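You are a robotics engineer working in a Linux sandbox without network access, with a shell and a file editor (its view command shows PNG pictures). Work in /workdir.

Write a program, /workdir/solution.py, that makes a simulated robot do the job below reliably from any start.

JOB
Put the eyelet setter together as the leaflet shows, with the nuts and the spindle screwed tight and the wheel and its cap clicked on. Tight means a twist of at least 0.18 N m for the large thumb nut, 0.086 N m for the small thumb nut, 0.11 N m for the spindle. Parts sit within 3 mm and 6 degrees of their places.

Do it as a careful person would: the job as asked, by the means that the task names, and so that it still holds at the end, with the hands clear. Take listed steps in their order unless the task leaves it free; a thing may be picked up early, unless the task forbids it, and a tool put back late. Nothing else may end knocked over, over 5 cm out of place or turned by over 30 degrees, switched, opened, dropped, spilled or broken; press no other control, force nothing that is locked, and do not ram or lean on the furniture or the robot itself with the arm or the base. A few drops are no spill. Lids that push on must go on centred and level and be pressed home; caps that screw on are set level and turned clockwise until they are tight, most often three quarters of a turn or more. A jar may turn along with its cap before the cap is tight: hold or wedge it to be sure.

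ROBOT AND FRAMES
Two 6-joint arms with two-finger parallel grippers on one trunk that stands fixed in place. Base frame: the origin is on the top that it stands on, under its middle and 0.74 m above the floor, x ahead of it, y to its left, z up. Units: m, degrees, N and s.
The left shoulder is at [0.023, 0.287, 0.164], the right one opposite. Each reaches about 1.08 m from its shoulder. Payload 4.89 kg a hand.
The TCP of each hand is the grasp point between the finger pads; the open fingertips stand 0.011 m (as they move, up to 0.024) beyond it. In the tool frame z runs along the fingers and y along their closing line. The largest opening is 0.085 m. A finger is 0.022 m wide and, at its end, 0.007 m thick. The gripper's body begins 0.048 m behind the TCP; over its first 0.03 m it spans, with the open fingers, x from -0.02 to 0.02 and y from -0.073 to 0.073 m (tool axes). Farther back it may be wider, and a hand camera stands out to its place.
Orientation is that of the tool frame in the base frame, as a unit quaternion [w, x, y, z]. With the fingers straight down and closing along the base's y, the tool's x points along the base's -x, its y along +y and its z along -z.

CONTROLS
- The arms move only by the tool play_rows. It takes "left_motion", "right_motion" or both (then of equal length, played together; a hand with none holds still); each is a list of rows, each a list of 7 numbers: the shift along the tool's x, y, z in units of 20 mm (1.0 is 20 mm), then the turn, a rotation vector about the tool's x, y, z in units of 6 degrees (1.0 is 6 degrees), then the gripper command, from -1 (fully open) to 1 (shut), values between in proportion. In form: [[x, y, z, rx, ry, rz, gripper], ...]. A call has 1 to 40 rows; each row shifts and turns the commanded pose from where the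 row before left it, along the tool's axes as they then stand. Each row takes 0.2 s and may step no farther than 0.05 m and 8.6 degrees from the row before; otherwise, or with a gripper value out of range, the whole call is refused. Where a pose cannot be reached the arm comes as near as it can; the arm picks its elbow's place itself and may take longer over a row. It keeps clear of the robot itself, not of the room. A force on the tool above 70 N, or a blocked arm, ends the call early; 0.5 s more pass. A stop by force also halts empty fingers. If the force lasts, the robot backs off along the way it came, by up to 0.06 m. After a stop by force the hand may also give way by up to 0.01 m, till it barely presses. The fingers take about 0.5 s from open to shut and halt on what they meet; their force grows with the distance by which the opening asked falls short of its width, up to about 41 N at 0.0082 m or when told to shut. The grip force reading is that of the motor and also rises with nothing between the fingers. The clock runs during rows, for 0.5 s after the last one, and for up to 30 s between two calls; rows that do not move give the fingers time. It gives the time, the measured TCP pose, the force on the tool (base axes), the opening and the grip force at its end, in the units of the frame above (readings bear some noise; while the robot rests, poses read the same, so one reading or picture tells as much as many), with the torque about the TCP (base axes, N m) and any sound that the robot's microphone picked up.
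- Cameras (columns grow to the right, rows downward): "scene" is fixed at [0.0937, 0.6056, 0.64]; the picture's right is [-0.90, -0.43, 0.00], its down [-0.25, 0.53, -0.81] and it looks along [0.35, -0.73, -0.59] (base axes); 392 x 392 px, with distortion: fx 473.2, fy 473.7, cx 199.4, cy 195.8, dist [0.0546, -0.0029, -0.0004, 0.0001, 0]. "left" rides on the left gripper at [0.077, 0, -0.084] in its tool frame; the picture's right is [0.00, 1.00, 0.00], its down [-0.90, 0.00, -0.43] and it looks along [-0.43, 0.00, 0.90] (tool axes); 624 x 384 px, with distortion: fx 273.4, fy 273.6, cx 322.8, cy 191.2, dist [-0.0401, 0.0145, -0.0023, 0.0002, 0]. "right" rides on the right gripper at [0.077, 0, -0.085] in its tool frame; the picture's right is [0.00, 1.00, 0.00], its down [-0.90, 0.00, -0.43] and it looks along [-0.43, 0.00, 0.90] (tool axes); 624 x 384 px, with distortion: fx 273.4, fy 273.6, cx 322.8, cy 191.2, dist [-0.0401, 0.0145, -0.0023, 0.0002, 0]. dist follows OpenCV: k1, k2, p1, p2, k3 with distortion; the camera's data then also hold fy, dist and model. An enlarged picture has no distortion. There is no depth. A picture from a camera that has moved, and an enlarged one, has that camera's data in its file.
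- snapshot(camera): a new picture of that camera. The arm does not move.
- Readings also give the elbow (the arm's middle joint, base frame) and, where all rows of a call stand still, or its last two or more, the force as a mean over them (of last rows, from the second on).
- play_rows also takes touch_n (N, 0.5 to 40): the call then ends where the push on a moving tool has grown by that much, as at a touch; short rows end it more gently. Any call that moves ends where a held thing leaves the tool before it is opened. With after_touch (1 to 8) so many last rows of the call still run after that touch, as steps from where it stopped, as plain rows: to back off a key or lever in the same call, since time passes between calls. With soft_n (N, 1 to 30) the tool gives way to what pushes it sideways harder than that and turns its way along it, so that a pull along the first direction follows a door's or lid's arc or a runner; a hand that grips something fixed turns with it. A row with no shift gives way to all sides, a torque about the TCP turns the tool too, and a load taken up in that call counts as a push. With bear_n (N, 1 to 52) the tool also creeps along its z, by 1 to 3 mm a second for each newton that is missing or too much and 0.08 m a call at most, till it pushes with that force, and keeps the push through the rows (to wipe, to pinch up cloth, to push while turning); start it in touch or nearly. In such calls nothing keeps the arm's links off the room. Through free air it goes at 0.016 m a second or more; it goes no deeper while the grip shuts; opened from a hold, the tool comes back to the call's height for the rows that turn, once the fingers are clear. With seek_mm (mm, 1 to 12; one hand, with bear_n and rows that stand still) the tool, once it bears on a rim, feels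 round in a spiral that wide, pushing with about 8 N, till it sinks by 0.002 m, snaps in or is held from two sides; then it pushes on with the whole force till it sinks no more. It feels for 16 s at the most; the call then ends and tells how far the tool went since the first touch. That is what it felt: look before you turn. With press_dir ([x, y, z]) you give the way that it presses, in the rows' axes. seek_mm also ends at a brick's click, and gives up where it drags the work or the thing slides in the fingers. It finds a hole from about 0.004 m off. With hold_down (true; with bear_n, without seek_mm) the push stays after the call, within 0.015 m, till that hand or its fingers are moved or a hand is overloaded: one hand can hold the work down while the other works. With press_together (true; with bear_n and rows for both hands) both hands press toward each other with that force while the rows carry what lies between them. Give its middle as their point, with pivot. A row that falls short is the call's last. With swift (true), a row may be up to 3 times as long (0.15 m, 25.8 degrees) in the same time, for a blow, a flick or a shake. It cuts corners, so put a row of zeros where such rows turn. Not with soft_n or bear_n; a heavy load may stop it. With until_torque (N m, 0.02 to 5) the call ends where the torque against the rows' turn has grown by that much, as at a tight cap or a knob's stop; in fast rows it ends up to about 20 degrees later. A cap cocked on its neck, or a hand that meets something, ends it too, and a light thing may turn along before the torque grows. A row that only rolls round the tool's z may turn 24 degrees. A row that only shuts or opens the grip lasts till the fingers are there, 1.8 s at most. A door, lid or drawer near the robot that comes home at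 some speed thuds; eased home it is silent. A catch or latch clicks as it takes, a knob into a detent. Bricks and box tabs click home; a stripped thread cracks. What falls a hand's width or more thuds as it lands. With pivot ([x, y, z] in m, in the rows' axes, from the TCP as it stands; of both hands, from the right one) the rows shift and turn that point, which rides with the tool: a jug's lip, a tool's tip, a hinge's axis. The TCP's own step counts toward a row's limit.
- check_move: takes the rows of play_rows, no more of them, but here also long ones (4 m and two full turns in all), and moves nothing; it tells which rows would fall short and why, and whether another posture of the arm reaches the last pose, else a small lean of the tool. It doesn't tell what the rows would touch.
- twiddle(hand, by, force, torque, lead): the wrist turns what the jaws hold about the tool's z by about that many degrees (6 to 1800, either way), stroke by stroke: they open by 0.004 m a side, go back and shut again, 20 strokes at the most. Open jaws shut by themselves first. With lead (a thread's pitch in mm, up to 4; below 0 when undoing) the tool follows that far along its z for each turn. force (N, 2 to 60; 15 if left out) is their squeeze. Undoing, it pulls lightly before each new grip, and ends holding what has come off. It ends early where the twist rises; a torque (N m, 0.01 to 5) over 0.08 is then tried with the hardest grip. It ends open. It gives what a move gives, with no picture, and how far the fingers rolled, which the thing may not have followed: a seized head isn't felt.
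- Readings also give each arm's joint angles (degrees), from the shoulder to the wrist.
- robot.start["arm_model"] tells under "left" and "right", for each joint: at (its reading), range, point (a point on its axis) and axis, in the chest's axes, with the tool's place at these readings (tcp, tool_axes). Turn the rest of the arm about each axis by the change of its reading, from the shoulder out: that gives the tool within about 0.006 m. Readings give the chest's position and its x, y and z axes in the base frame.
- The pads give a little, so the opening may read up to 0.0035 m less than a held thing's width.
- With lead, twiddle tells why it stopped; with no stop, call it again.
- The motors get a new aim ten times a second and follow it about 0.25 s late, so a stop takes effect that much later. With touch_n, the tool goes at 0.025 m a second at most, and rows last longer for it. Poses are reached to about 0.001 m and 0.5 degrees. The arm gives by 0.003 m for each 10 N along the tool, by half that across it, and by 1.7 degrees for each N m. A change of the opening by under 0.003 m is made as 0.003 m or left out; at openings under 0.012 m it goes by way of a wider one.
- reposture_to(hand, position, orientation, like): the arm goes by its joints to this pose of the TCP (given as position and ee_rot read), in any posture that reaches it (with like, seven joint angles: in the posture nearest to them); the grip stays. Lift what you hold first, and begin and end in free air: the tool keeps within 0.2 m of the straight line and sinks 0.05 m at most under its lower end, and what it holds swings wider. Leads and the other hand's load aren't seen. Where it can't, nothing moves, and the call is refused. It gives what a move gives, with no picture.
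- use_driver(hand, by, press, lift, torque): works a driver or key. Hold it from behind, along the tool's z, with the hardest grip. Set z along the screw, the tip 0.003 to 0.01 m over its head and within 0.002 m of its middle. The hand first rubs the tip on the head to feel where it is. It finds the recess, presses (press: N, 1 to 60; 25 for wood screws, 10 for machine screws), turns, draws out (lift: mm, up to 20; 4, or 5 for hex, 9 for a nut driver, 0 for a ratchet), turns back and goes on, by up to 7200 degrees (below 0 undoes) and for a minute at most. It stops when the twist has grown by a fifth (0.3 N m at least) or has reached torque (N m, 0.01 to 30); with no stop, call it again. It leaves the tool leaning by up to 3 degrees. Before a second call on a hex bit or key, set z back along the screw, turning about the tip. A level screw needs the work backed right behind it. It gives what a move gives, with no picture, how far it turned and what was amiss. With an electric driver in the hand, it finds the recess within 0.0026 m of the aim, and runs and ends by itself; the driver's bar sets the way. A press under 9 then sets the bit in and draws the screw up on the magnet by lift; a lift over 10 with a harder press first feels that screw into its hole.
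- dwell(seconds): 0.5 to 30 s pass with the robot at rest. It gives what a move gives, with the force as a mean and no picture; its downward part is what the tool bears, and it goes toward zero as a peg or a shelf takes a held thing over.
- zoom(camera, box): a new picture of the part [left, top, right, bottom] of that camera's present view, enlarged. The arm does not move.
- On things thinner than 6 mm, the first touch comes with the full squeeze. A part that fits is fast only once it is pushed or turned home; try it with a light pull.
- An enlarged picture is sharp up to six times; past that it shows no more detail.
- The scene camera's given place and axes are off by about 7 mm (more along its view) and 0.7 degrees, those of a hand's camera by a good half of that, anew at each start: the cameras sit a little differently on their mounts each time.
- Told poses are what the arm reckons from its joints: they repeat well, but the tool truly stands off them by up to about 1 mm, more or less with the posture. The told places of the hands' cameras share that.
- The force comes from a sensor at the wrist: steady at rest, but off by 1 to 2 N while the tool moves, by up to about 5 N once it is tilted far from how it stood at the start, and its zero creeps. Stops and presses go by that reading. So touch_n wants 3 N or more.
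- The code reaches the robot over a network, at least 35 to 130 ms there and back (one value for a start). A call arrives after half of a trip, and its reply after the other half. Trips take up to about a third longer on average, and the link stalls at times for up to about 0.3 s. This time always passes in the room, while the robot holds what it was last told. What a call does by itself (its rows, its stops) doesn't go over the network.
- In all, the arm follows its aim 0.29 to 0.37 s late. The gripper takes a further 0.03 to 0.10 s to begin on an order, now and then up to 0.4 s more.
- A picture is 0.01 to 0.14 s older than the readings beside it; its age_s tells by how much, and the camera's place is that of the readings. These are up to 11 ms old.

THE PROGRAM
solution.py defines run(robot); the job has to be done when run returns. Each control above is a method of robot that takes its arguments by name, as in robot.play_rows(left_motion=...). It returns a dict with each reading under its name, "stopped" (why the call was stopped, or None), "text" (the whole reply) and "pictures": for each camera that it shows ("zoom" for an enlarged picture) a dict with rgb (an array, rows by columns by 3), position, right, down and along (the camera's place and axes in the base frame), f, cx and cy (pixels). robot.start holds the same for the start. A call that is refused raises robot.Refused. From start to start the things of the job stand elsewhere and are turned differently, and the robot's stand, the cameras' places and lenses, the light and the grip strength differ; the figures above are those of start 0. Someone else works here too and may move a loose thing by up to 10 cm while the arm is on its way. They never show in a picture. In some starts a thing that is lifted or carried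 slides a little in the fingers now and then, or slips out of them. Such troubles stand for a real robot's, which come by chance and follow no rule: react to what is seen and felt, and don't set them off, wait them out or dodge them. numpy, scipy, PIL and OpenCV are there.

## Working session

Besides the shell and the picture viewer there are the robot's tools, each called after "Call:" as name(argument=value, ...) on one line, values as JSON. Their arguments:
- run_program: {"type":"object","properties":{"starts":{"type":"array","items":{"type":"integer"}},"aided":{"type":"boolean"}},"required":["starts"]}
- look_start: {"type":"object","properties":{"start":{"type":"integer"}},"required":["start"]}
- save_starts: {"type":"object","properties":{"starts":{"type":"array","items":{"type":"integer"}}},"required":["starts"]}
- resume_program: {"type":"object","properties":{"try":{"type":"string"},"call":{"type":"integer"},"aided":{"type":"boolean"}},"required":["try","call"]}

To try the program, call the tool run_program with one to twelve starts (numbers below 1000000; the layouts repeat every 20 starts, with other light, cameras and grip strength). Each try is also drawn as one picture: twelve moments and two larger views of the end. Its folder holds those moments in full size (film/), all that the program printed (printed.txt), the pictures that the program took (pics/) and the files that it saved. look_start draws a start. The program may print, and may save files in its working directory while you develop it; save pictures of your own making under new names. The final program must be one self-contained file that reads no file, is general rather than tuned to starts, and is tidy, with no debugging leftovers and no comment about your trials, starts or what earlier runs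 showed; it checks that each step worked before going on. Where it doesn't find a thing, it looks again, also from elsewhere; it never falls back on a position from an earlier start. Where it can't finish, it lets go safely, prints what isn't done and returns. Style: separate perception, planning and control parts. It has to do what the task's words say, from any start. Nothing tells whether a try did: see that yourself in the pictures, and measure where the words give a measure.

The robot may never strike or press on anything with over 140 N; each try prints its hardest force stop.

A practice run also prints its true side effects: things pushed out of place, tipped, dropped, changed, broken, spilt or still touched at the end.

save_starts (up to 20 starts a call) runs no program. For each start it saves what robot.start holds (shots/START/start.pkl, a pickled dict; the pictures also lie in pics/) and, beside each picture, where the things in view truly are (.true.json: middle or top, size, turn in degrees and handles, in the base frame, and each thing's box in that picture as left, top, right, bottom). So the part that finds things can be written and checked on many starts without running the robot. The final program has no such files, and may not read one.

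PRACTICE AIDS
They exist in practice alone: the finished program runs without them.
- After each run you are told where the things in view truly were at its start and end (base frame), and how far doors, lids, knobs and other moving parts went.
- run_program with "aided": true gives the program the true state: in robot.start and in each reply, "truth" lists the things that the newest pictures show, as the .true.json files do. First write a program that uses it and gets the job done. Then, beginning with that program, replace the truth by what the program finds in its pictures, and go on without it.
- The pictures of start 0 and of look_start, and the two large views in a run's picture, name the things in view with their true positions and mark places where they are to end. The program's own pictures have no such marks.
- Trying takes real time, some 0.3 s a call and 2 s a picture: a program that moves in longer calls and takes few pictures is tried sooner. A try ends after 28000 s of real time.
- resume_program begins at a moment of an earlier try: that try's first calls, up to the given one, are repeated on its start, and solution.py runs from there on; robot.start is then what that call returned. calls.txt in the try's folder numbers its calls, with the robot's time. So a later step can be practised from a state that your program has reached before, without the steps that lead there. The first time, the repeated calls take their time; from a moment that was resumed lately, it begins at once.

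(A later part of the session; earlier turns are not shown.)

```bash
cd /workdir && cat src/g_control.py && cat src/e_know.py
```

```text
# ======================================================================================
# Control
# ======================================================================================

ROW_SHIFT, ROW_TURN, MOST_ROWS = 0.02, 6.0, 40
GIVE = 0.4 * MM                     # of the arm along the tool, for each newton
READING_NOISE = np.diag(np.repeat([0.3 * MM, np.radians(0.12)], 3) ** 2)


def rows_between(start, poses, openings):
    """The rows of play_rows that lead from start through the poses, each with its opening of the jaws."""
    rows = []
    for pose, opening in zip(poses, np.broadcast_to(openings, len(poses))):
        step = start.inverse() @ pose
        spin = np.degrees(Rotation.from_matrix(step.R).as_rotvec())
        command = np.clip(1 - 2 * opening / WIDEST_GAP, -1, 1)
        rows.append(np.r_[step.p / ROW_SHIFT, spin / ROW_TURN, command].round(7).tolist())
        start = pose
    return rows


def rolled(start, degrees, step=23.5):
    """The poses of a clockwise roll about the tool's axis."""
    count = int(np.ceil(abs(degrees) / step))
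    return [start.turned(turn(start.axis, degrees * (i + 1) / count)) for i in range(count)]


class Hand:
    """One arm: its readings and the moves that it can make.

    Rows start from the commanded pose, which can't be read. So it is tracked here as aim, with the covariance doubt.
    """

    def __init__(self, robot, side):
        self.robot, self.side = robot, side
        self.arm = Arm(robot.start, side)
        self.opening = WIDEST_GAP
        self.snaps = 0              # heard so far
        self.read(robot.start)
        self.lose_aim()
        picture = robot.start["pictures"][side]
        self.lens = picture["f"], np.array([picture["cx"], picture["cy"]]), np.array(picture["rgb"].shape[1::-1])
        self.told_mount = self.arm.tool_at_start.inverse() @ told_camera(picture)
        self.fix = CameraFix()

    # ---- readings

    def read(self, reply):
        w, x, y, z = reply[self.side + "_ee_rot"]
        self.pose = Pose(reply[self.side + "_position"], Rotation.from_quat([x, y, z, w]).as_matrix())
        self.force = np.array(reply[self.side + "_force"])
        self.torque = np.array(reply[self.side + "_wrist_torque"])
        self.gap = reply[self.side + "_finger_gap"]
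        self.grip = reply[self.side + "_grip_force"]
        self.stopped = reply["stopped"]
        self.snaps += "snap" in reply.get("heard", "")

    def learn_aim(self):
        """Takes a reading in free air as one more noisy measure of the commanded pose."""
        if not self.is_at(self.aim):
            return self.lose_aim()
        gain = self.doubt @ np.linalg.inv(self.doubt + READING_NOISE)
        self.aim = self.aim.nudged(gain @ twist_between(self.aim, self.pose))
        self.doubt = self.doubt - gain @ self.doubt + 0.02 * READING_NOISE

    def lose_aim(self):
        """After a call that moved the commanded pose by itself."""
        self.aim, self.doubt = self.pose, READING_NOISE

    def rest(self, seconds=0.5):
        """Gives the mean force at rest."""
        self.read(self.robot.dwell(seconds=seconds))
        return self.force

    # ---- moves

    def play(self, poses, openings=None, **options):
        """Runs one call through the poses; True if nothing stopped it."""
        rows = rows_between(self.aim, poses, self.opening if openings is None else openings)
        self.read(self.robot.play_rows(**{self.side + "_motion": rows}, **options))
        lever = np.eye(6)
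        lever[:3, 3:] = np.cross(np.eye(3), poses[-1].p - self.aim.p).T
        self.aim, self.doubt = poses[-1], lever @ self.doubt @ lever.T
        if openings is not None:
            self.opening = openings[-1]
        if self.stopped and "touch_n" not in options:
            self.lose_aim()
        return self.stopped is None

    def travel(self, *goals, step=0.04):
        """Goes through the goals in free air; True if the hand arrived."""
        for way in (goals, goals[-1:]):
            poses = self.arm.path(self.aim, way, step)
            for first in range(0, len(poses), MOST_ROWS):
                if not self.play(poses[first:first + MOST_ROWS]):
                    return False
            if not self.is_at(self.aim):
                self.rest(1.0)
            self.learn_aim()
            if self.is_at(goals[-1]):
                return True
        return False

    def is_at(self, pose):
        miss = twist_between(pose, self.pose)
        return norm(miss[:3]) < 3 * MM and norm(miss[3:]) < np.radians(1.5)

    def feel_down(self, goal, heights, newtons):
        """Goes through heights above the goal, a row each, until something is felt; True if it was."""
        poses = [goal.shifted(Z * height) for height in heights]
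        for first in range(0, len(poses), MOST_ROWS):
            if not self.play(poses[first:first + MOST_ROWS], touch_n=newtons):
                self.aim = goal.shifted(Z * (self.pose.p[2] - goal.p[2]))
                self.doubt[2, 2] += READING_NOISE[2, 2]
                return True
        return False

    def push(self, shift, newtons):
        """Moves on gently by the shift, or until the way is blocked with this force; then draws back a little."""
        if not self.play(self.arm.path(self.aim, [self.aim.shifted(shift)], 4 * MM), touch_n=newtons):
            self.lose_aim()
        self.nudge(-3 * MM * unit(shift))

    def nudge(self, shift):
        """A small move, after which the readings are a steady mean."""
        self.play([self.aim.shifted(shift)] * 4)

    def feel_round(self, newtons, radii):
        """Bears on what the tool has met and slides round on it, ever wider, until it sinks; True if it did."""
        centre, level = self.aim, self.pose.p[2]
        for shift in chain([np.zeros(3)], *(circle(radius, round(5.5 * radius / MM)) for radius in radii)):
            self.play([centre.shifted(shift - Z * newtons * GIVE)] * 2)
            if level - self.pose.p[2] > max(0.8 * MM, 0.4 * newtons * GIVE):
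                return True
        self.nudge(centre.p - self.aim.p)
        return False

    def press(self, newtons):
        """Pushes down harder and harder, up to this force, until something snaps; then eases off."""
        snaps, start, idle = self.snaps, self.aim.p[2], self.force[2]
        while self.snaps == snaps and self.force[2] - idle < newtons and start - self.pose.p[2] < 6 * MM:
            self.nudge(-Z * 1.5 * MM)
            if self.stopped:
                break
        self.nudge(Z * (self.pose.p[2] - self.aim.p[2]))

    def jaws(self, opening):
        self.play([self.aim], [opening])

    def regrip(self, pose, wide, tight):
        """Lets go, rolls back to the pose, and takes hold again."""
        poses = self.arm.path(self.aim, [self.aim.turned(turn_between(self.aim.axis, pose.axis))], 0.01)
        poses += self.arm.path(poses[-1], [Pose(pose.p, poses[-1].R), pose], 0.01)
        self.play([self.aim, *poses, pose, pose], [wide] * (len(poses) + 2) + [tight])

    def twist(self, degrees, torque):
        """Rolls clockwise until the torque has grown by so much; True if it has."""
        if self.play(rolled(self.aim, degrees), until_torque=torque):
            return False
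        self.rest()
        self.lose_aim()
        return True

    def wind_up(self, degrees, torque):
        """Rolls clockwise bit by bit until it bears this torque; gives the most that it bore."""
        most = 0.0
        for pose in rolled(self.aim, degrees, 2.0):
            self.play([pose] * 2)
            most = max(most, self.torque[2])
            if most > torque:
                break
        return most

    def can_reach(self, *goals):
        rows = rows_between(self.aim, some(self.arm.path(self.aim, goals, 0.04), MOST_ROWS), self.opening)
        try:
            return "fall short" not in self.robot.check_move(**{self.side + "_motion": rows})["text"]
        except self.robot.Refused:
            return False

    # ---- camera

    @property
    def camera(self):
        return self.pose @ self.told_mount @ self.fix.pose

    def photo(self, point, width):
        """An enlarged picture that shows about this width around a point."""
        f, centre, size = self.lens
        seen = self.camera.local(point)
        half = np.clip(f * width / seen[2], size[0] / 6, size[0]) * size / size[0] / 2
        middle = np.clip(centre + f * seen[:2] / seen[2], half, size - half)
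        box = [float(v) for v in (*(middle - half), *(middle + half))]
        picture = self.robot.zoom(camera=self.side, box=box)["pictures"]["zoom"]
        return View(picture, self.fix, told_camera(picture) @ self.told_mount.inverse(), self.gap)


def best_explanation(candidates, wanted, least):
    """The set of candidates with the best scores in which none overlap and no kind is there too often."""
    if not candidates:
        return []
    rows = [[thing.kind is kind for thing in candidates] for kind in wanted]
    limits = list(wanted.values())
    for i, a in enumerate(candidates):
        for b in candidates[:i]:
            if a.overlaps(b):
                rows.append([thing is a or thing is b for thing in candidates])
                limits.append(1)
    gains = np.array([thing.score - 0.8 * least for thing in candidates])
    rules = LinearConstraint(np.array(rows, float), ub=limits)
    chosen = milp(-gains, constraints=rules, integrality=1, bounds=Bounds(0, 1)).x
    return [thing for thing, take in zip(candidates, chosen) if take > 0.5]


def right_way_up(thing):
    """Turns a thing's frame over if it fits as well that way and stands nearer upright then."""
    if thing.kind.reversible and thing.pose.tilt > 90:
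        thing.pose = thing.pose.turned(turn(thing.pose.R[:, 0], 180), thing.middle)
    return thing


def find_base(view):
    """Rough places of what could be the base, the likeliest first."""
    mask = cv2.morphologyEx(view.colours["green"].astype(np.uint8), cv2.MORPH_OPEN, np.ones((3, 3)))
    slab_size = BASE.shape.solids[0].high - BASE.shape.solids[0].low
    places = []
    for contour in cv2.findContours(mask, cv2.RETR_EXTERNAL, cv2.CHAIN_APPROX_NONE)[0]:
        points = view.on_level(contour[:, 0], MAT_TOP + slab_size[2])[:, :2]
        middle, sides, yaw = cv2.minAreaRect(points.astype(np.float32))
        misfit = norm(np.sort(sides) - slab_size[:2])
        if misfit < 0.06:
            places.append((misfit, Pose([*middle, MAT_TOP], turn(Z, yaw + 90 * (sides[0] > sides[1])))))
    return [pose for _, pose in sorted(places, key=lambda place: place[0])]


class Bench:
    """What is known of the work place and of where the parts are."""

    def __init__(self, base, arm_feet):
        self.base = Thing(BASE, base)
        self.mat = Thing(MAT, Pose(base.p + [0.09, 0, -MAT_TOP]))
        self.leaflet = Thing(LEAFLET, Pose(base.p + [0.157, 0, 0], turn(Y, -54)))
        self.mast = Thing(MAST, Pose())
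        self.robot = [self.mast] + [Thing(ARM_FOOT, Pose([*foot[:2], 0])) for foot in arm_feet]
        self.holders, self.loose, self.fitted = [], [], []

    @property
    def setter(self):
        return [self.base, *self.fitted]

    @property
    def plate(self):
        return Thing(PLATE, self.base.pose)

    @property
    def things(self):
        return [*self.setter, *self.holders, *self.loose, self.leaflet, *self.robot]

    @property
    def top(self):
        return max(thing.top for thing in self.setter)

    def missing(self):
        return Counter(step.kind for step in STEPS) - Counter(thing.kind for thing in self.loose + self.fitted)

    def floor(self, points, margin=0.0):
        """The height of what lies under points: the table, the mat or the base's plate."""
        height = 0.0
        for ground, top in ((self.mat, MAT_TOP), (self.plate, MAT_TOP + PLATE.shape.high[2])):
            over = (np.abs(ground.pose.local(points)[..., :2]) < ground.kind.shape.high[:2] + margin).all(axis=-1)
            height = np.where(over, top, height)
        return height[()]

    def holds(self, points):
        """Whether parts could lie at these places: on or beside the mat, but not under the leaflet."""
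        ahead, aside = points[..., 0], np.abs(points[..., 1] - self.mat.pose.p[1])
        far = np.where(aside < LEAFLET.shape.high[1], self.leaflet.pose.p[0], self.mat.pose.p[0] + MAT.shape.high[0])
        return (ahead > 0.02) & (ahead < far) & (aside < 0.42)

    def neighbours(self, thing):
        """The loose parts within a few fingers' widths of a thing, the nearest first."""
        gaps = {other: thing.kind.shape.distance(thing.pose.local(other.skin)).min() for other in self.loose}
        return sorted((other for other in gaps if other is not thing and gaps[other] < 0.045), key=gaps.get)

    def empty_holders(self, but):
        taken = [thing.middle[:2] for thing in self.loose if thing is not but]
        return [holder for holder in self.holders if all(norm(holder.middle[:2] - spot) > 0.015 for spot in taken)]

    def in_holder(self, kind, holder):
        return Pose(holder.pose.p + Z * (HOLDER.shape.high[2] - kind.shank))

    def fit_furniture(self, views):
        self.mat.pose = fit(views, [self.mat], leeway(30, 0.01, 0.01, 3), 15 * MM, self.things)[0]
        self.leaflet.pose = fit(views, [self.leaflet], leeway(30, 0.01, 0.5, 3), 15 * MM)[0]

    def search(self, views, bars=(0.42, 0.42, 0.3)):
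        """Looks in the pictures for the parts that aren't accounted for; bars are the least scores of each stage."""
        searches = [Search(view, self) for view in views]
        candidates = []
        for stage, least in enumerate(bars):
            wanted = self.missing() + Counter({HOLDER: 4 * (not self.holders)})
            for kind, count in wanted.items():
                guesses = [guess for search in searches for guess in search.guesses(kind, attitudes(kind, stage))]
                for guess in distinct(guesses, count + 4):
                    candidates.append(confirm(views, guess, self.things, STAGE_LEEWAY[stage]))
            self.adopt(candidates, wanted, least, searches)
            candidates += [confirm(views, Thing(kind, self.in_holder(kind, holder)), self.things, leeway(0.5))
                           for kind in self.missing() if kind.shank for holder in self.holders if stage == 0]
            self.adopt(candidates, self.missing(), least, searches)
            if not self.missing():
                break

    def adopt(self, candidates, wanted, least, searches):
        possible = [thing for thing in candidates
                    if thing.kind in wanted and thing.score > least and not any(map(thing.overlaps, self.things))]
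        for thing in best_explanation(possible, wanted, least):
            (self.holders if thing.kind is HOLDER else self.loose).append(right_way_up(thing))
            for search in searches:
                search.strike_out(thing)

    def move_setter(self, pose):
        """Puts the base there, and with it all that is fitted."""
        change = pose @ self.base.pose.inverse()
        for thing in self.setter:
            thing.pose = change @ thing.pose

    def locate_setter(self, view, point, others=()):
        """Finds the base anew in a picture, most exactly around a point; True if the picture bears it out."""
        others, before, fits = [*self.loose, *self.holders, *others], self.base.pose, []
        for shift in [np.zeros(3), *circle(0.012, 6), *circle(0.028, 10)]:
            self.move_setter(before.shifted(shift))
            for reach, near in ((8 * MM if fits else 5 * MM, None), (1 * MM, (point, 0.07))):
                self.move_setter(fit([view], self.setter, leeway(10, 0.01, 0.01, 5), reach, others, near)[0])
            fits.append(Thing(BASE, self.base.pose, edge_match(view, self.base, [*self.fitted, *others]) or 0.0))
            if fits[-1].score > 0.48:
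                break
        best = max(fits, key=lambda found: found.score + 0.03 * (found is fits[0]))
        self.base.score = best.score
        self.move_setter(best.pose if best.score > 0.3 else before)
        return best.score > 0.3

    def seat(self, step):
        """Where the step's part belongs."""
        seat = self.base.pose @ step.seat
        if step.host is not BASE:
            host = self.host(step)
            seat.p[:2] = host.pose.at(Z * host.kind.shape.high[2])[:2]
        return seat

    def host(self, step):
        return next(thing for thing in self.setter if thing.kind is step.host)

    def look_above_seat(self, views, step, heights):
        """The step's part at whichever of these heights above its place the pictures bear out best."""
        guesses = [Thing(step.kind, self.seat(step).shifted(Z * height)) for height in heights]
        fits = [confirm(views, guess, self.setter, leeway(0.6, 0.05, 0.05, 1), MM) for guess in guesses]
        return max(fits, key=lambda thing: thing.score + 0.1 * (thing is fits[0]))


def squared(thing):
    """The nearest attitude in which a thing stands, or lies on its side."""
    pose = thing.pose
    return turn(turn(Z, heading(pose.axis)) @ Y, -wrap(pose.tilt, 90)) @ pose.R


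def resting(kind, rotation, spot, floor):
    """The pose of a thing that is turned so and rests on the floor with its middle over the spot."""
    shape = kind.shape
    middle = np.r_[spot[:2], floor - ((shape.vertices - shape.middle) @ rotation[2]).min()]
    return Pose(middle - rotation @ shape.middle, rotation)


def look_from_around(views, thing, floor, others):
    """A thing's exact pose, from several pictures: flat on the floor, unless they show clearly that it isn't."""
    kind, flats, frees = thing.kind, [], []
    for pose in (thing.pose, *turned_over(thing)):
        flat = resting(kind, squared(Thing(kind, pose)), pose.at(kind.shape.middle), floor)
        for fits, start, spread in ((flats, flat, leeway(5, 0.3, 0.3, 10)), (frees, pose, leeway(5, 3, 10, 10))):
            found = Thing(kind, fit(views, [Thing(kind, start)], spread, 2 * MM, others)[0])
            found.score = np.mean([edge_match(view, found, others) or 0.0 for view in views])
            fits.append(found)
    flat, free = (max(fits, key=lambda found: found.score) for fits in (flats, frees))
    return (free if free.score * kind.crisp > 1.1 * flat.score else flat).pose


def turned_over(thing):
    """The poses in which a thing looks much the same."""
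    kind, pose = thing.kind, thing.pose
    if kind is FENCE:
        return [pose.turned(turn(pose.axis, 180), thing.middle)]
    hold = kind.holds[0]
    pivot = pose.at(Z * (hold.low + hold.high) / 2) if abs(pose.tilt - 90) < 20 else thing.middle
    return [] if kind.reversible else [pose.turned(turn(pose.R[:, 0], 180), pivot)]


def look_closely(view, thing, others):
    """A resting thing's exact pose and score, from a picture taken close by."""
    fits = [confirm([view], Thing(thing.kind, pose), others, leeway(8, 0.05, 0.05, 10))
            for pose in (thing.pose, *turned_over(thing))]
    fits = [confirm([view], found, others, leeway(2, 0.05, 0.05, 3)) for found in fits]
    return max(fits, key=lambda found: found.score)


def look_in_jaws(view, kind, held):
    """A thing that the jaws hold about so, with its pose in the tool frame."""
    spread = np.r_[np.array([6, 0.5, 0.05]) * MM, np.radians([0.1] * 3)]
    thing = Thing(kind, fit([view], [Thing(kind, view.tool @ held)], spread, axes=view.tool.R)[0])
    return Thing(kind, view.tool.inverse() @ thing.pose, edge_match(view, thing) or 0.0)


def grain(view):
    """At each pixel a vector that points at twice the angle of the edge there, and is as long as that is clear."""
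    doubled = np.arange(DIRECTIONS) * 2 * np.pi / DIRECTIONS
    return np.einsum("kvu,kc->vuc", edge_maps(view)[0], np.c_[np.cos(doubled), np.sin(doubled)]).astype(np.float32)


class Load(Thing):
    """A part in the hand, with its pose in the tool frame. It is known by the edges that it showed when it was taken.

    A slide between the pads is given as millimetres along the tool's x and z, and degrees about its y.
    """

    def __init__(self, kind, pose, width, view):
        super().__init__(kind, pose, score=1.0)
        self.width, self.taken, self.slide = width, pose, np.zeros(3)
        edges, held = grain(view), Thing(kind, view.tool @ pose)
        pixels = np.array(some(np.argwhere(view.cover([held], 1) & (np.linalg.norm(edges, axis=2) > 0.5)), 900))
        points, hit = view.on_surface(pixels[:, ::-1], held)
        hit &= ~view.fingers.hides(points, view.pose.p, 0.7 * MM)
        self.marks, self.grain = view.tool.local(points[hit]), edges[tuple(pixels[hit].T)]

    @property
    def known(self):
        """Whether the last picture showed how it sits."""
        return self.score > 0.33

    def moved(self, slide):
        pivot = Z * 0.8 * tip_reach(self.width)
        return Pose().turned(turn(Y, slide[2]), pivot).shifted([slide[0] * MM, 0, slide[1] * MM])

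    def likeliest(self, view, edges, shown, slide, steps, counts):
        """Of the slides on a grid around this one, the one that the shown marks bear out best, and how well."""
        across, along, angles = (at + step * np.arange(-n, n + 1) for at, step, n in zip(slide, steps, counts))
        shifts = np.array(list(product(across, along)))
        slides, scores = [], []
        for angle in angles:
            marks = self.moved([0, 0, angle]).at(self.marks[shown]) + (shifts * MM @ [X, Z])[:, None]
            seen = view.sample(edges, view.project(view.tool.at(marks)))
            scores += list((seen * self.grain[shown]).sum(axis=(1, 2)) / (self.grain[shown] ** 2).sum())
            slides += [np.r_[shift, angle] for shift in shifts]
        best = np.argmax(scores - np.abs(slides - self.slide) @ [0.008, 0.003, 0.003])
        return slides[best], float(scores[best])

    def follow(self, view, others):
        """Brings the pose up to date with a new picture, in which the others may hide some of the marks."""
        marks = (view.tool @ self.moved(self.slide)).at(self.marks)
        shown = ~np.any([other.hides(marks, view.pose.p, 0.8 * MM) for other in others], axis=0)
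        if shown.sum() < 100:
            self.score = 0.0
            return
        edges = grain(view)
        blurred = cv2.GaussianBlur(edges, (0, 0), 0.3 * MM / view.pixel_size(marks.mean(axis=0)))
        rough = self.likeliest(view, blurred, shown, self.slide + [0, 4, 0], (0.5, 0.67, 2), (10, 12, 8))[0]
        self.score = self.likeliest(view, edges, shown, self.slide, (0, 0, 0), (0, 0, 0))[1]
        for slide in (self.slide, rough):
            for scale in (1, 1, 0.4):
                slide, score = self.likeliest(view, edges, shown, slide, scale * np.array([0.25, 0.33, 1]), (3, 3, 2))
            if score > max(self.score + 0.04, 0.38):
                self.slide, self.score, self.pose = slide, score, self.moved(slide) @ self.taken
```

```bash
cd /workdir && cat src/f_plan.py
```

```text
# ======================================================================================
# Planning
# ======================================================================================

DOWN = np.diag([-1.0, 1.0, -1.0])
MOST_ROLL = 170
UPRIGHT = 12                        # a thing that is tilted by less counts as upright
LEAST_REACH = 0.275                 # from the shoulder to the wrist
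CALIBRATION_POSES = (-120, (0, 0, 0.27)), (0, (0.03, 0.04, 0.18)), (120, (-0.02, 0, 0.19)), (0, (0.02, -0.06, 0.29))


def pointing(yaw, pitch=0.0):
    """The tool pointing down, with its camera behind it as seen along the heading yaw, and pitched back."""
    return turn(Z, yaw) @ turn(Y, pitch) @ DOWN


class Arm:
    """The build of one arm, as far as the choice of poses and paths needs it."""

    def __init__(self, start, side):
        model = start["arm_model"][side]
        chest = Pose(start["chest position"], np.array(start["chest axes"]).T)
        axes = Rotation.from_matrix(chest.R @ np.array(model["tool_axes"]).T).as_matrix()
        self.tool_at_start = Pose(start[side + "_position"], axes)
        self.foot = chest.at(model["point"][0])
        self.outward = float(np.sign(self.foot[1]))

    def facing(self, pose):
        """The heading of the plane in which the arm bends."""
        reach = (pose.p - pose.axis * 0.242 - self.foot)[:2]
        return heading(reach) + self.outward * np.degrees(np.arcsin(min(1.0, 0.134 / norm(reach))))

    def wrist(self, pose):
        """The middles of the three wrist housings."""
        sideways = turn(Z, self.facing(pose)) @ Y
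        last = pose.p - pose.axis * 0.242
        middle = last - 0.1 * unit(np.cross(pose.axis, sideways))
        return np.array([last, middle, middle + 0.127 * self.outward * sideways])

    def angles(self, pose):
        """The tool's lean from straight down, and its yaw as the last joint counts it."""
        lean = turn_between(-Z, pose.axis)
        yaw, facing = heading(-(lean.T @ pose.R)[:, 0]), self.facing(pose)
        return Rotation.from_matrix(lean).as_rotvec(), facing + wrap(yaw - facing)

    def roll(self, pose):
        """How far the last joint is from the middle of its range."""
        return self.angles(pose)[1] - self.facing(pose)

    def path(self, start, goals, step, spin=7.8):
        """Poses, a row apart, along straight lines; the last joint never passes the end of its range."""
        poses = []
        for goal in goals:
            (lean0, yaw0), (lean1, yaw1) = self.angles(start), self.angles(goal)
            leaning = np.degrees(norm(lean1 - lean0))
            count = int(np.ceil(max(norm(goal.p - start.p) / step, leaning / (0.8 * spin), 1e-9)))
            room = count * np.sqrt(max(spin ** 2 - (leaning / count) ** 2, 0)) / (1.0 if leaning < 2 else 1.25)
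            swept = np.clip(yaw1 - yaw0, -room, room)
            for t in np.arange(1, count + 1) / count:
                lean = Rotation.from_rotvec(lean0 + t * (lean1 - lean0)).as_matrix()
                poses.append(Pose(start.p + t * (goal.p - start.p), lean @ pointing(yaw0 + t * swept)))
            rest, last = yaw1 - yaw0 - swept, poses[-1]
            rolls = int(np.ceil(abs(rest) / (2.8 * spin) - 1e-9))
            poses += [last.turned(turn(-last.axis, rest * (i + 1) / rolls)) for i in range(rolls)]
            start = goal
        return poses


def eye_pose(mount, eye, target):
    """The tool pose at which its camera, at eye, has the things that lie as far ahead as target in clear view."""
    slope = np.degrees(np.arctan2(target[0] - eye[0], eye[2] - target[2]))
    axes = pointing(0, angle_between(turn(Y, 11) @ mount.axis, Z) - slope)
    return Pose(np.asarray(eye) - axes @ mount.p, axes)


class Room:
    """What a hand has to keep clear of."""

    def __init__(self, bench, arm, but=()):
        self.bench, self.arm, self.but = bench, arm, but
        self.points = np.vstack([thing.skin for thing in bench.things if thing not in but])
        if any(bench.floor(thing.middle) > MAT_TOP for thing in but):
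            self.points = self.points[self.points[:, 2] > bench.floor(self.points, MM) + MM]
        other_arm = Thing(WAITING_ARM, Pose(arm.foot * [1, -0.85, 0]))
        self.tall = np.vstack([thing.skin for thing in (*bench.setter, bench.leaflet, bench.mast, other_arm)])

    def headroom(self, points):
        """How far points are above the ground. Beside and behind the mat, unknown things may stand."""
        beyond = np.abs(self.bench.mat.pose.local(points)[:, :2]) - MAT.shape.high[:2]
        ground = self.bench.floor(points, 2 * MM)
        unseen = [np.linalg.norm(points - thing.middle, axis=1) > 0.08 for thing in self.but]
        ground[np.all([beyond[:, 1] > 0.055, *unseen], axis=0)] = 0.08
        ground[(beyond[:, 0] > 0) & (points[:, 0] > self.bench.mat.pose.p[0])] = 1.0
        return points[:, 2] - ground

    def clearance(self, tool, gap, load=None):
        """The least distance from the hand, and from what it holds, to anything else; below 0 if it can't be there."""
        shape = gripper_shape(round(gap, 3))
        heights = self.headroom(tool.at(shape.vertices)) - np.where(shape.vertices[:, 2] > -0.03, 0.5 * MM, 0.012)
        wrist = self.arm.wrist(tool)
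        cramped = abs(self.arm.roll(tool)) > MOST_ROLL or norm(wrist[0] - self.arm.foot) < LEAST_REACH
        if cramped or heights.min() < 0 or self.headroom(wrist).min() < 0.07:
            return -1.0
        near = self.points[np.linalg.norm(self.points - tool.at([0.01, 0, -0.06]), axis=1) < 0.17]
        distances = [0.04, np.linalg.norm(self.tall[:, None] - wrist, axis=2).min() - 0.06]
        if len(near):
            distances.append(shape.distance(tool.local(near)).min())
            if load:
                distances.append(load.kind.shape.distance((tool @ load.pose).local(near)).min())
        return float(min(distances))

    def routes(self, start, goal, gap, load=None):
        """The corners of clear ways: straight up or down, across, and straight up or down. Else the least tight one.

        The most direct come first, then higher ones, then lower ones, on which a stretched arm reaches farther.
        """
        def at(pose, height, axes=None):
            return Pose([*pose.p[:2], height], pose.R if axes is None else axes)

        direct = max(start.p[2], goal.p[2]) if norm((goal.p - start.p)[:2]) > 0.005 else min(start.p[2], goal.p[2])
        ways = []
        for height in [direct, *np.arange(direct + 0.03, 0.33, 0.03), *np.arange(direct - 0.04, 0.12, -0.04)]:
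            up, over = at(start, height), at(goal, height)
            for turning in ([], [at(goal, height, start.R)], [at(start, height, goal.R)]):
                poses = self.arm.path(up, [*turning, over], 0.025)
                least = min(self.clearance(self.within_roll(pose), gap, load) for pose in poses)
                ways.append((least, [up, *turning, over, goal]))
                if least > 0.018:
                    yield ways[-1][1]
        least, way = max(ways, key=lambda way: way[0])
        if least <= 0.018:
            yield way

    def within_roll(self, tool):
        roll = self.arm.roll(tool)
        return tool.turned(turn(-tool.axis, np.clip(roll, 1 - MOST_ROLL, MOST_ROLL - 1) - roll))

    def ranked(self, options, enough=0.012, least=2.0 * MM):
        """Of (choice, tool pose, gap, cost) the choices that are clear, the roomiest and cheapest first."""
        scored = []
        for choice, tool, gap, cost in options:
            clearance = self.clearance(tool, gap)
            if clearance > least:
                scored.append((min(clearance, enough) / MM - cost - abs(self.arm.roll(tool)) / 120, choice))
        return [choice for _, choice in sorted(scored, key=lambda pair: -pair[0])]


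@dataclass
class Grasp:
    """Where the tool is in the frame of a thing."""
    tool: Pose
    width: float

    def opening(self, play=0.009):
        return min(self.width + play, WIDEST_GAP)


def straight_grasp(kind, spin=0.0, along=0.0):
    return Grasp(Pose([along, 0, kind.tips + tip_reach(kind.width)], pointing(spin)), kind.width)


def straight_grasps(room, thing):
    """The clear grasps along the axis of an upright thing, the best first."""
    kind = thing.kind
    if thing.pose.tilt > UPRIGHT:
        return []
    if kind.round:
        grasps = [straight_grasp(kind, spin) for spin in range(0, 360, 15)]
    else:
        grasps = [straight_grasp(kind, spin, along * MM) for spin in (0, 180) for along in (0, 8, -8, 15, -15)]
    return room.ranked((grasp, thing.pose @ grasp.tool, grasp.opening(), abs(grasp.tool.p[0]) / (4 * MM))
                       for grasp in grasps)


def approaches(room, thing):
    """Poses of the tool at a thing from which the hand could go on to take it, the best first."""
    tools = [thing.pose @ grasp.tool for grasp in straight_grasps(room, thing)[:4]]
    for leans in ((0,), (28, -28)):
        above = [Pose(thing.middle + 0.03 * Z, pointing(yaw, lean)) for yaw in range(0, 360, 45) for lean in leans]
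        tools += room.ranked((tool, tool.shifted(0.02 * Z), thing.kind.width, 0) for tool in above)[:2]
    return tools


def viewpoints(room, point, yaw, lowest, gap):
    """Clear poses from which the hand's camera sees a point from about this heading, the lowest first."""
    for height, aside, lean in product(lowest + np.arange(4) * 0.04, (0, 25, -25), (0, 25, -25)):
        axes = pointing(yaw + aside, lean)
        tool = Pose(point - axes[:, 2] * height, axes)
        if room.clearance(tool, gap) > 0.015:
            yield tool


def lean_headings(thing):
    """The headings toward which the tool can lean and still close level on a thing's flanks."""
    if UPRIGHT < thing.pose.tilt < 180 - UPRIGHT:
        return [heading(thing.pose.axis)]
    return thing.pose.yaw + np.arange(0, 360, 45 if thing.kind.round else 90)


def slanted_grasp(thing, goal, goal_floor, floor, axes, hold, along=0.0):
    """A grasp with the tool's axes so, and with the pads clear of the floor there and at the goal.

    The pads meet the hold so far beside the thing's middle. None if they would miss it.
    """
    kind, pose = thing.kind, thing.pose
    axes = pose.R.T @ axes
    width = hold.width if kind.round or abs(axes[1, 1]) > 0.7 else 2 * kind.shape.high[0]
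    beside = np.cross(axes[:, 1], pose.R[2]) * along
    tip = Z * (hold.low + hold.high) / 2 + beside + axes[:, 2] * min(9 * MM, 0.45 * width)
    for frame, level in ((pose, floor), (goal, goal_floor)):
        lack = level + 1.5 * MM - frame.at(tip + np.outer([1, -1], axes[:, 0]) * 11 * MM)[:, 2].min()
        tip = tip + max(lack, 0) * frame.R[2]
    flank = np.outer(np.arange(hold.low, hold.high, 0.5 * MM), Z) + X * beside * (not kind.round)
    flank = Pose(tip, axes).local(flank)
    covered = ((np.abs(flank[:, 0]) < 11 * MM) & (flank[:, 2] < 0)).sum() * 0.5 * MM
    grasp = Grasp(Pose(tip - axes[:, 2] * tip_reach(width), axes), width)
    snug = gripper_shape(round(width + 2 * MM, 3)).distance(grasp.tool.local(kind.shape.skin)).min() > 0
    return grasp if snug and width < WIDEST_GAP - 0.008 and covered >= 4 * MM else None


def leaning(toward, lean, flipped):
    """The axes of the tool as it leans toward a heading, with its camera on the one or the other side."""
    return pointing(toward + 180, -lean) if flipped else pointing(toward, lean)


def free_spots(room, thing):
    """Roomy places on the mat, the nearest to the thing first."""
    spots = room.bench.mat.pose.at(list(product(np.arange(-0.21, 0.02, 0.03), np.arange(-0.28, 0.29, 0.04), [MAT_TOP])))
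    spots = [spot for spot in spots if 0.3 < norm((spot - room.arm.foot)[:2]) < 0.7]
    nearest = [np.linalg.norm((room.points - spot)[:, :2], axis=1).min() for spot in spots]
    roominess = [min(distance - thing.kind.shape.radius, 0.07) for distance in nearest]
    order = np.argsort([norm(spot - thing.middle) - 8 * space for spot, space in zip(spots, roominess)])
    return [spots[i] for i in order[:4] if roominess[i] > 0.015]


def places_on_mat(room, thing, rotation):
    return [(resting(thing.kind, rotation, spot, MAT_TOP), MAT_TOP, None) for spot in free_spots(room, thing)]


def places_for(room, thing, rotation):
    """Where a thing that is turned so can be put: (pose, the level around it, holder or None)."""
    bench, kind = room.bench, thing.kind
    if kind.shank and Pose(R=rotation).tilt < UPRIGHT:
        holders = sorted(bench.empty_holders(thing), key=lambda holder: norm(holder.middle - thing.middle))
        return [(Pose(bench.in_holder(kind, holder).p, rotation), holder.top, holder) for holder in holders]
    return places_on_mat(room, thing, rotation)


def rightings(room, thing):
    """Ways to set a thing upright, or on its side if it is upside down: (grasp, goal poses, holder or None)."""
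    pose, floor = thing.pose, room.bench.floor(thing.middle)
    swing, holds, drops = pose.tilt, thing.kind.holds[:1], (0.0,)
    if pose.tilt > 110:
        swing, holds, drops = pose.tilt - 90, thing.kind.holds, (0.0, 4 * MM)
    for toward in lean_headings(thing) if swing > UPRIGHT else ():
        places = places_for(room, thing, turn(turn(Z, toward) @ Y, -swing) @ pose.R)
        for drop, hold, flipped, share, place in product(drops, holds, (False, True), (0.35, 0.45, 0.25), places):
            goal, level, holder = place[0].shifted(Z * drop), *place[1:]
            grasp = slanted_grasp(thing, goal, level, floor, leaning(toward, share * swing, flipped), hold)
            if grasp and room.clearance(pose @ grasp.tool, grasp.opening()) > 3 * MM:
                yield grasp, spun(room, goal, grasp, holder), holder


@lru_cache(maxsize=64)
def spins(pose):
    return [pose.turned(turn(Z, yaw)) for yaw in range(0, 360, 20)]


def spun(room, goal, grasp, holder=None):
    """The goal, turned about the vertical in the ways that leave the hand room, the best first."""
    room = Room(room.bench, room.arm, [holder, *room.but]) if holder else room
    options = ((pose, pose @ grasp.tool, grasp.opening(), 0) for pose in spins(goal))
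    return room.ranked(options, enough=0.02, least=5 * MM)


def asides(room, thing, grasp, exactly):
    """Ways to put a held thing down: (goal poses, holder or None). A holder only takes it if it is held exactly so."""
    places = places_for(room, thing, squared(thing)) if exactly else []
    for goal, _, holder in places + places_on_mat(room, thing, squared(thing)):
        yield spun(room, goal, grasp, holder), holder
    for goal, _, _ in places_on_mat(room, thing, thing.pose.R):
        yield spun(room, goal.shifted(Z * 5 * MM), grasp), None


def any_grasps(thing, goal, goal_floor, floor):
    """The grasps with which a thing can be moved as it lies, the surest first."""
    kind = thing.kind
    offsets = np.array([0, 6, -6] if kind.round else [0, 6, -6, 15, -15, 30, -30]) * MM
    for hold, along, lean, toward, flipped in product(kind.holds, offsets, (0, 15, -15, 28, -28),
                                                      lean_headings(thing), (False, True)):
        yield slanted_grasp(thing, goal, goal_floor, floor, leaning(toward, lean, flipped), hold, along)
    if kind is SPINDLE and abs(thing.pose.tilt - 90) < UPRIGHT:
        yield from (endwise_grasp(thing, side) for side in (90, -90))


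def endwise_grasp(thing, side):
    """A grasp on the end faces of the thickest part of a lying thing, above its thin ends."""
    thick, thin = thing.kind.holds[:2]
    length = thick.high - thick.low
    place = thing.pose.at(Z * (thick.low + length / 2)) + Z * (thin.width / 2 + MM + tip_reach(length))
    return Grasp(thing.pose.inverse() @ Pose(place, pointing(heading(thing.pose.axis) + side)), length)


def is_handy(room, thing):
    """Whether a thing can be taken straight, or be set upright, where it lies."""
    return bool(straight_grasps(room, thing)) or any(goals for _, goals, _ in rightings(room, thing))


def shiftings(room, thing):
    """Ways to move a thing, as it lies, to where it can be grasped better: (grasp, goal poses, holder or None)."""
    handy = cache(lambda pose: is_handy(room, Thing(thing.kind, pose)))
    for goal, level, holder in places_for(room, thing, thing.pose.R):
        grasps = (grasp for grasp in any_grasps(thing, goal, level, room.bench.floor(thing.middle))
                  if grasp and room.clearance(thing.pose @ grasp.tool, grasp.opening()) > 1.5 * MM)
        for grasp in islice(grasps, 24):
            yield grasp, list(islice(filter(handy, spun(room, goal, grasp, holder)), 3)), holder


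def elbow_room(room, thing):
    """How much room a hand has around a thing. Tall neighbours count as nearer than they are."""
    points = room.points[np.linalg.norm(room.points - thing.middle, axis=1) < thing.kind.shape.radius + 0.2]
    level = np.c_[points[:, :2], np.full(len(points), thing.middle[2])]
    distances = thing.kind.shape.distance(thing.pose.local(level))
    return (distances - 0.5 * np.minimum(points[:, 2], 0.13)).min(initial=0.03)


def pushing_poses(thing, way, level):
    """Poses with the shut fingertips at this level behind a thing, the straightest first."""
    skin, sideways = thing.skin - thing.middle, np.cross(Z, way)
    for aside, lean, yaw in product((0, 7 * MM, -7 * MM), (0, 20, -20), (0, 180, 90, -90)):
        axes = pointing(heading(way) + yaw, lean)
        behind = -(skin[np.abs(skin @ sideways - aside) < 15 * MM] @ way).min() + (17 if yaw % 180 else 14) * MM
        tip = np.r_[(thing.middle - way * behind + sideways * aside)[:2], level + 11 * MM * abs(axes[2, 0])]
        if axes[:, 2] @ way > -0.1:
            yield Pose(tip - axes[:, 2] * tip_reach(0), axes)


def pushes(room, thing, way, height):
    """How far shut fingers, at this height over its floor, can push a thing one way: (merit, tool behind it, shift)."""
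    floor = room.bench.floor(thing.middle)
    tools = list(pushing_poses(thing, way, floor + height))
    for length in np.arange(0.02, 0.125, 0.01):
        there = Thing(thing.kind, thing.pose.shifted(way * length))
        floors = room.bench.floor(there.skin, -1.5 * MM)
        if floors.max() > floor or thing.kind.shape.contains(there.pose.local(room.points), -1.5 * MM).any():
            return
        shifts = np.outer(np.linspace(0, length, 7), way)
        while tools and any(room.clearance(tools[0].shifted(shift), 0.0) < 1.5 * MM for shift in shifts):
            tools.pop(0)
        if not tools:
            return
        yield elbow_room(room, there) - 0.1 * length - 0.02 * (floors.min() < floor), tools[0], way * length


def shoves(room, thing):
    """Ways to push a thing that can't be grasped, the best first: (tool behind it, shift).

    A flat thing that stands on its edge is toppled onto its foot; any other is pushed into the open.
    """
    height, axis = thing.top - room.bench.floor(thing.middle), unit(thing.pose.axis * [1, 1, 0])
    choices = [(circle(1.0, 24), 3 * MM)]
    if abs(thing.pose.tilt - 90) < UPRIGHT and height > 1.2 * thing.kind.shape.high[2]:
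        choices.insert(0, ([-axis, axis] if thing.kind.reversible else [-axis], 0.7 * height))
    for ways, level in choices:
        options = [push for way in ways for push in pushes(room, thing, way, level)]
        yield from ((tool, shift) for _, tool, shift in sorted(options, key=lambda option: -option[0]))


def fitting_spin(room, step, grasp):
    """By how much the step's part should be turned about its axis for the hand to have room; None if it has none."""
    seat = room.bench.seat(step).shifted(Z * (step.last_stretch + 2 * MM))
    if step.pitch and angle_between(grasp.tool.axis, -Z) < 2:
        tool = room.bench.seat(step) @ grasp.tool
        return stroke_range(room, tool, grasp.opening(0.007))[0].yaw - tool.yaw
    spins = range(0, 360, 15) if step.kind.round else (0,) if step.kind is FENCE else (0, 180)
    options = ((spin, seat.turned(turn(Z, spin)) @ grasp.tool, grasp.opening(0.008), 0) for spin in spins)
    return next(iter(room.ranked(options, least=0.0)), None)


def stroke_range(room, tool, gap):
    """The widest clear sweep of the tool about its own axis: the pose at its start, and how far it goes clockwise."""
    middle = tool.turned(turn(Z, -room.arm.roll(tool)))
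    rolls = np.arange(-MOST_ROLL + 4, MOST_ROLL - 3, 6)
    clear = [room.clearance(middle.turned(turn(Z, roll)), gap) > 1.5 * MM for roll in rolls]
    runs = [rolls[run] for run, in ndimage.find_objects(ndimage.label(clear)[0])]
    widest = max(runs, key=len, default=[0])
    return middle.turned(turn(Z, widest[-1])), float(widest[-1] - widest[0])
```

```bash
cd /workdir && cat runs/053_start105/log.txt | cut -c1-260 | sed -n 1,400p | awk 'NR>0' | grep -n "" | sed -n '150,260p'
```

```text
(no output)
```

```bash
cd /workdir && ls runs/053_start105 | head -20; wc -l runs/053_start105/log.txt; sed -n '50,135p' runs/053_start105/log.txt | cut -c1-240
```

```text
calls.txt
ck114.pkl
ck62.pkl
ck87.pkl
film
film.png
log.txt
pics
printed.txt
solution.py
v0005.pkl
v0006.pkl
v0009.pkl
v0012.pkl
v0015.pkl
v0018.pkl
v0022.pkl
v0023.pkl
v0027.pkl
v0028.pkl
118 runs/053_start105/log.txt
[285 348]   stroke False l [ 34.9 -22.8  68.2] aim[0. 0. 0.] roll15 F[ 4.1 -5.1  0.7] T[ 0.    0.08 -0.01] gap21.3/18.2
[312 382]   wound 0.02 by 50.0 l [ 35.1 -20.   67.7] aim[0.9 0.  0.1] roll78 F[ 2.8 -5.1 -0.4] T[0.05 0.11 0.02] gap22.0/38.6
[314 388]   stroke False l [ 36.6 -22.4  67.8] aim[0. 0. 0.] roll13 F[ 5.8 -1.3 -0.1] T[0.28 0.33 0.25] gap21.3/18.2
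[341 422]   wound 0.0 by 50.0 l [ 34.1 -20.4  67.8] aim[ 1.9  0.4 -0.3] roll77 F[-2.6 -0.4  0.5] T[-0.09  0.05 -0.03] gap21.3/38.7
[343 428]   stroke False l [ 35.4 -22.8  67.7] aim[0. 0. 0.] roll14 F[ 3.  -2.9  0.2] T[ 0.09  0.06 -0.03] gap22.0/21.8
[370 462]   wound 0.0 by 50.0 l [ 35.1 -19.9  67.7] aim[ 0.9 -0.1 -0.6] roll78 F[ 1.9 -2.9  0.6] T[-0.16  0.04 -0.01] gap21.7/39.0
[372 467]   stroke False l [ 36.1 -22.8  67.1] aim[0. 0. 0.] roll13 F[ 6.3 -1.9 -0.1] T[0.22 0.32 0.22] gap21.7/17.2
[399 502]   wound 0.0 by 50.0 l [ 34.4 -20.4  67.3] aim[ 1.6  0.4 -0.5] roll78 F[-1.9 -0.5  0.2] T[-0.1   0.2  -0.01] gap21.7/39.0
[401 507]   stroke False l [ 35.9 -22.4  67.1] aim[0. 0. 0.] roll15 F[ 5.  -1.6  0.3] T[-0.03 -0.09 -0.03] gap21.7/17.1
[428 541]   wound 0.01 by 50.0 l [ 34.8 -20.2  67. ] aim[ 1.2  0.2 -0.5] roll78 F[ 2.1 -4.   0.2] T[0.04 0.08 0.  ] gap21.3/38.7
[430 547]   stroke False l [ 35.9 -22.2  66.3] aim[0. 0. 0.] roll14 F[ 1.8 -2.2  0.7] T[0.41 0.24 0.27] gap22.0/18.6
[457 581]   wound 0.0 by 50.0 l [ 34.7 -20.5  66.1] aim[1.3 0.5 0.1] roll78 F[-2.2 -1.2  0.3] T[0.08 0.29 0.  ] gap22.0/39.1
[459 586]   stroke False l [ 35.1 -22.3  66.6] aim[0. 0. 0.] roll14 F[ 1.7 -1.7  0.2] T[ 0.06  0.   -0.03] gap21.3/18.3
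[486 619]   wound 0.01 by 50.0 l [ 34.8 -20.5  66.1] aim[ 1.2  0.5 -0.2] roll78 F[-1.1 -4.8 -0.1] T[-0.12  0.16  0.01] gap21.7/38.8
[488 625]   stroke False l [ 36.  -22.6  65.9] aim[0. 0. 0.] roll14 F[ 1.5 -1.2  0.2] T[ 0.04  0.03 -0.03] gap22.0/17.7
[515 659]   wound 0.01 by 50.0 l [ 35.2 -20.6  66. ] aim[ 0.8  0.6 -0.4] roll78 F[ 0.7 -3.2  0.5] T[-0.03  0.09  0.01] gap21.3/38.6
[517 664]   stroke False l [ 36.7 -22.4  65.4] aim[0. 0. 0.] roll13 F[ 5.1 -2.3  0.3] T[-0.07  0.01  0.05] gap21.7/17.7
[544 698]   wound 0.01 by 50.0 l [ 34.9 -20.7  65.8] aim[ 1.1  0.7 -0.6] roll78 F[ 0.8  0.3 -0.4] T[-0.06  0.06  0.  ] gap22.0/38.9
[546 704]   stroke False l [ 36.2 -22.8  65.3] aim[0. 0. 0.] roll14 F[ 3.5 -2.4 -0.2] T[-0.04  0.05 -0.01] gap21.3/17.8
[573 738]   wound 0.03 by 50.0 l [ 35.6 -20.   65.3] aim[ 0.4  0.  -0.4] roll79 F[ 6.1 -4.8  0.1] T[0.14 0.14 0.01] gap21.7/38.8
[575 743]   stroke False l [ 35.5 -20.5  66.1] aim[0. 0. 0.] roll65 F[-0.7 -1.6  1. ] T[ 0.01 -0.17 -0.03] gap21.3/17.5
[589 761]   wound 0.29 by 24.0 l [ 34.8 -20.2  64.6] aim[1.2 0.2 0.2] roll105 F[-3.8 -1.5  0.8] T[0.09 0.29 0.29] gap21.3/38.7
[595 766]  setter 0.21 moved [0. 0.] 0.0
[595 766] SETBACK the setter isn't where it was
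[595 766] PRINT Another attempt, since the setter isn't where it was.
[601 772]  setter 0.22 moved [0. 0.] 0.0
[601 772] SETBACK the setter isn't where it was
[601 772] PRINT Another attempt, since the setter isn't where it was.
[607 778]  setter 0.19 moved [ 0. -0.] 0.0
[607 778] SETBACK the setter isn't where it was
[607 778] PRINT Another attempt, since the setter isn't where it was.
[613 784]  setter 0.18 moved [ 0. -0.] -0.0
[613 784] SETBACK the setter isn't where it was
[613 784] PRINT Another attempt, since the setter isn't where it was.
[619 789]  setter 0.18 moved [0. 0.] -0.0
[619 789] SETBACK the setter isn't where it was
[619 789] PRINT Another attempt, since the setter isn't where it was.
[625 795]  setter 0.19 moved [0. 0.] 0.0
[625 795] SETBACK the setter isn't where it was
[625 795] PRINT Another attempt, since the setter isn't where it was.
[631 801]  setter 0.21 moved [0. 0.] 0.0
[631 801] SETBACK the setter isn't where it was
[631 801] PRINT Another attempt, since the setter isn't where it was.
[637 807]  setter 0.2 moved [0. 0.] 0.0
[637 807] SETBACK the setter isn't where it was
[637 807] PRINT Another attempt, since the setter isn't where it was.
[643 812]  setter 0.18 moved [0. 0.] 0.0
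[643 812] SETBACK the setter isn't where it was
[643 812] PRINT Another attempt, since the setter isn't where it was.
[649 818]  setter 0.16 moved [0. 0.] -0.0
[649 818] SETBACK the setter isn't where it was
[649 818] PRINT Another attempt, since the setter isn't where it was.
[655 824]  setter 0.21 moved [-0.  0.] -0.0
[655 824] SETBACK the setter isn't where it was
[655 824] lf.load else None
            ~~~~~~~~~~~~~~~^^^^^^
  File "solution.py", line 1939, in track_down
    found = self.examine(step) if norm((below - self.bench.seat(step).p)[:2]) < 0.03 else None
            ~~~~~~~~~~~~^^^^^^
  File "solution.py", line 2270, in g
    r=f(*a,**k)
  File "solution.py", line 1928, in examine
    views.append(self.look_at_setter(seated.middle, [seated]))
                 ~~~~~~~~~~~~~~~~~~~^^^^^^^^^^^^^^^^^^^^^^^^^
  File "solution.py", line 1920, in look_at_setter
    raise Setback("the setter isn't where it was")
<run_path>.Setback: the setter isn't where it was

[655 824] PRINT failed
```

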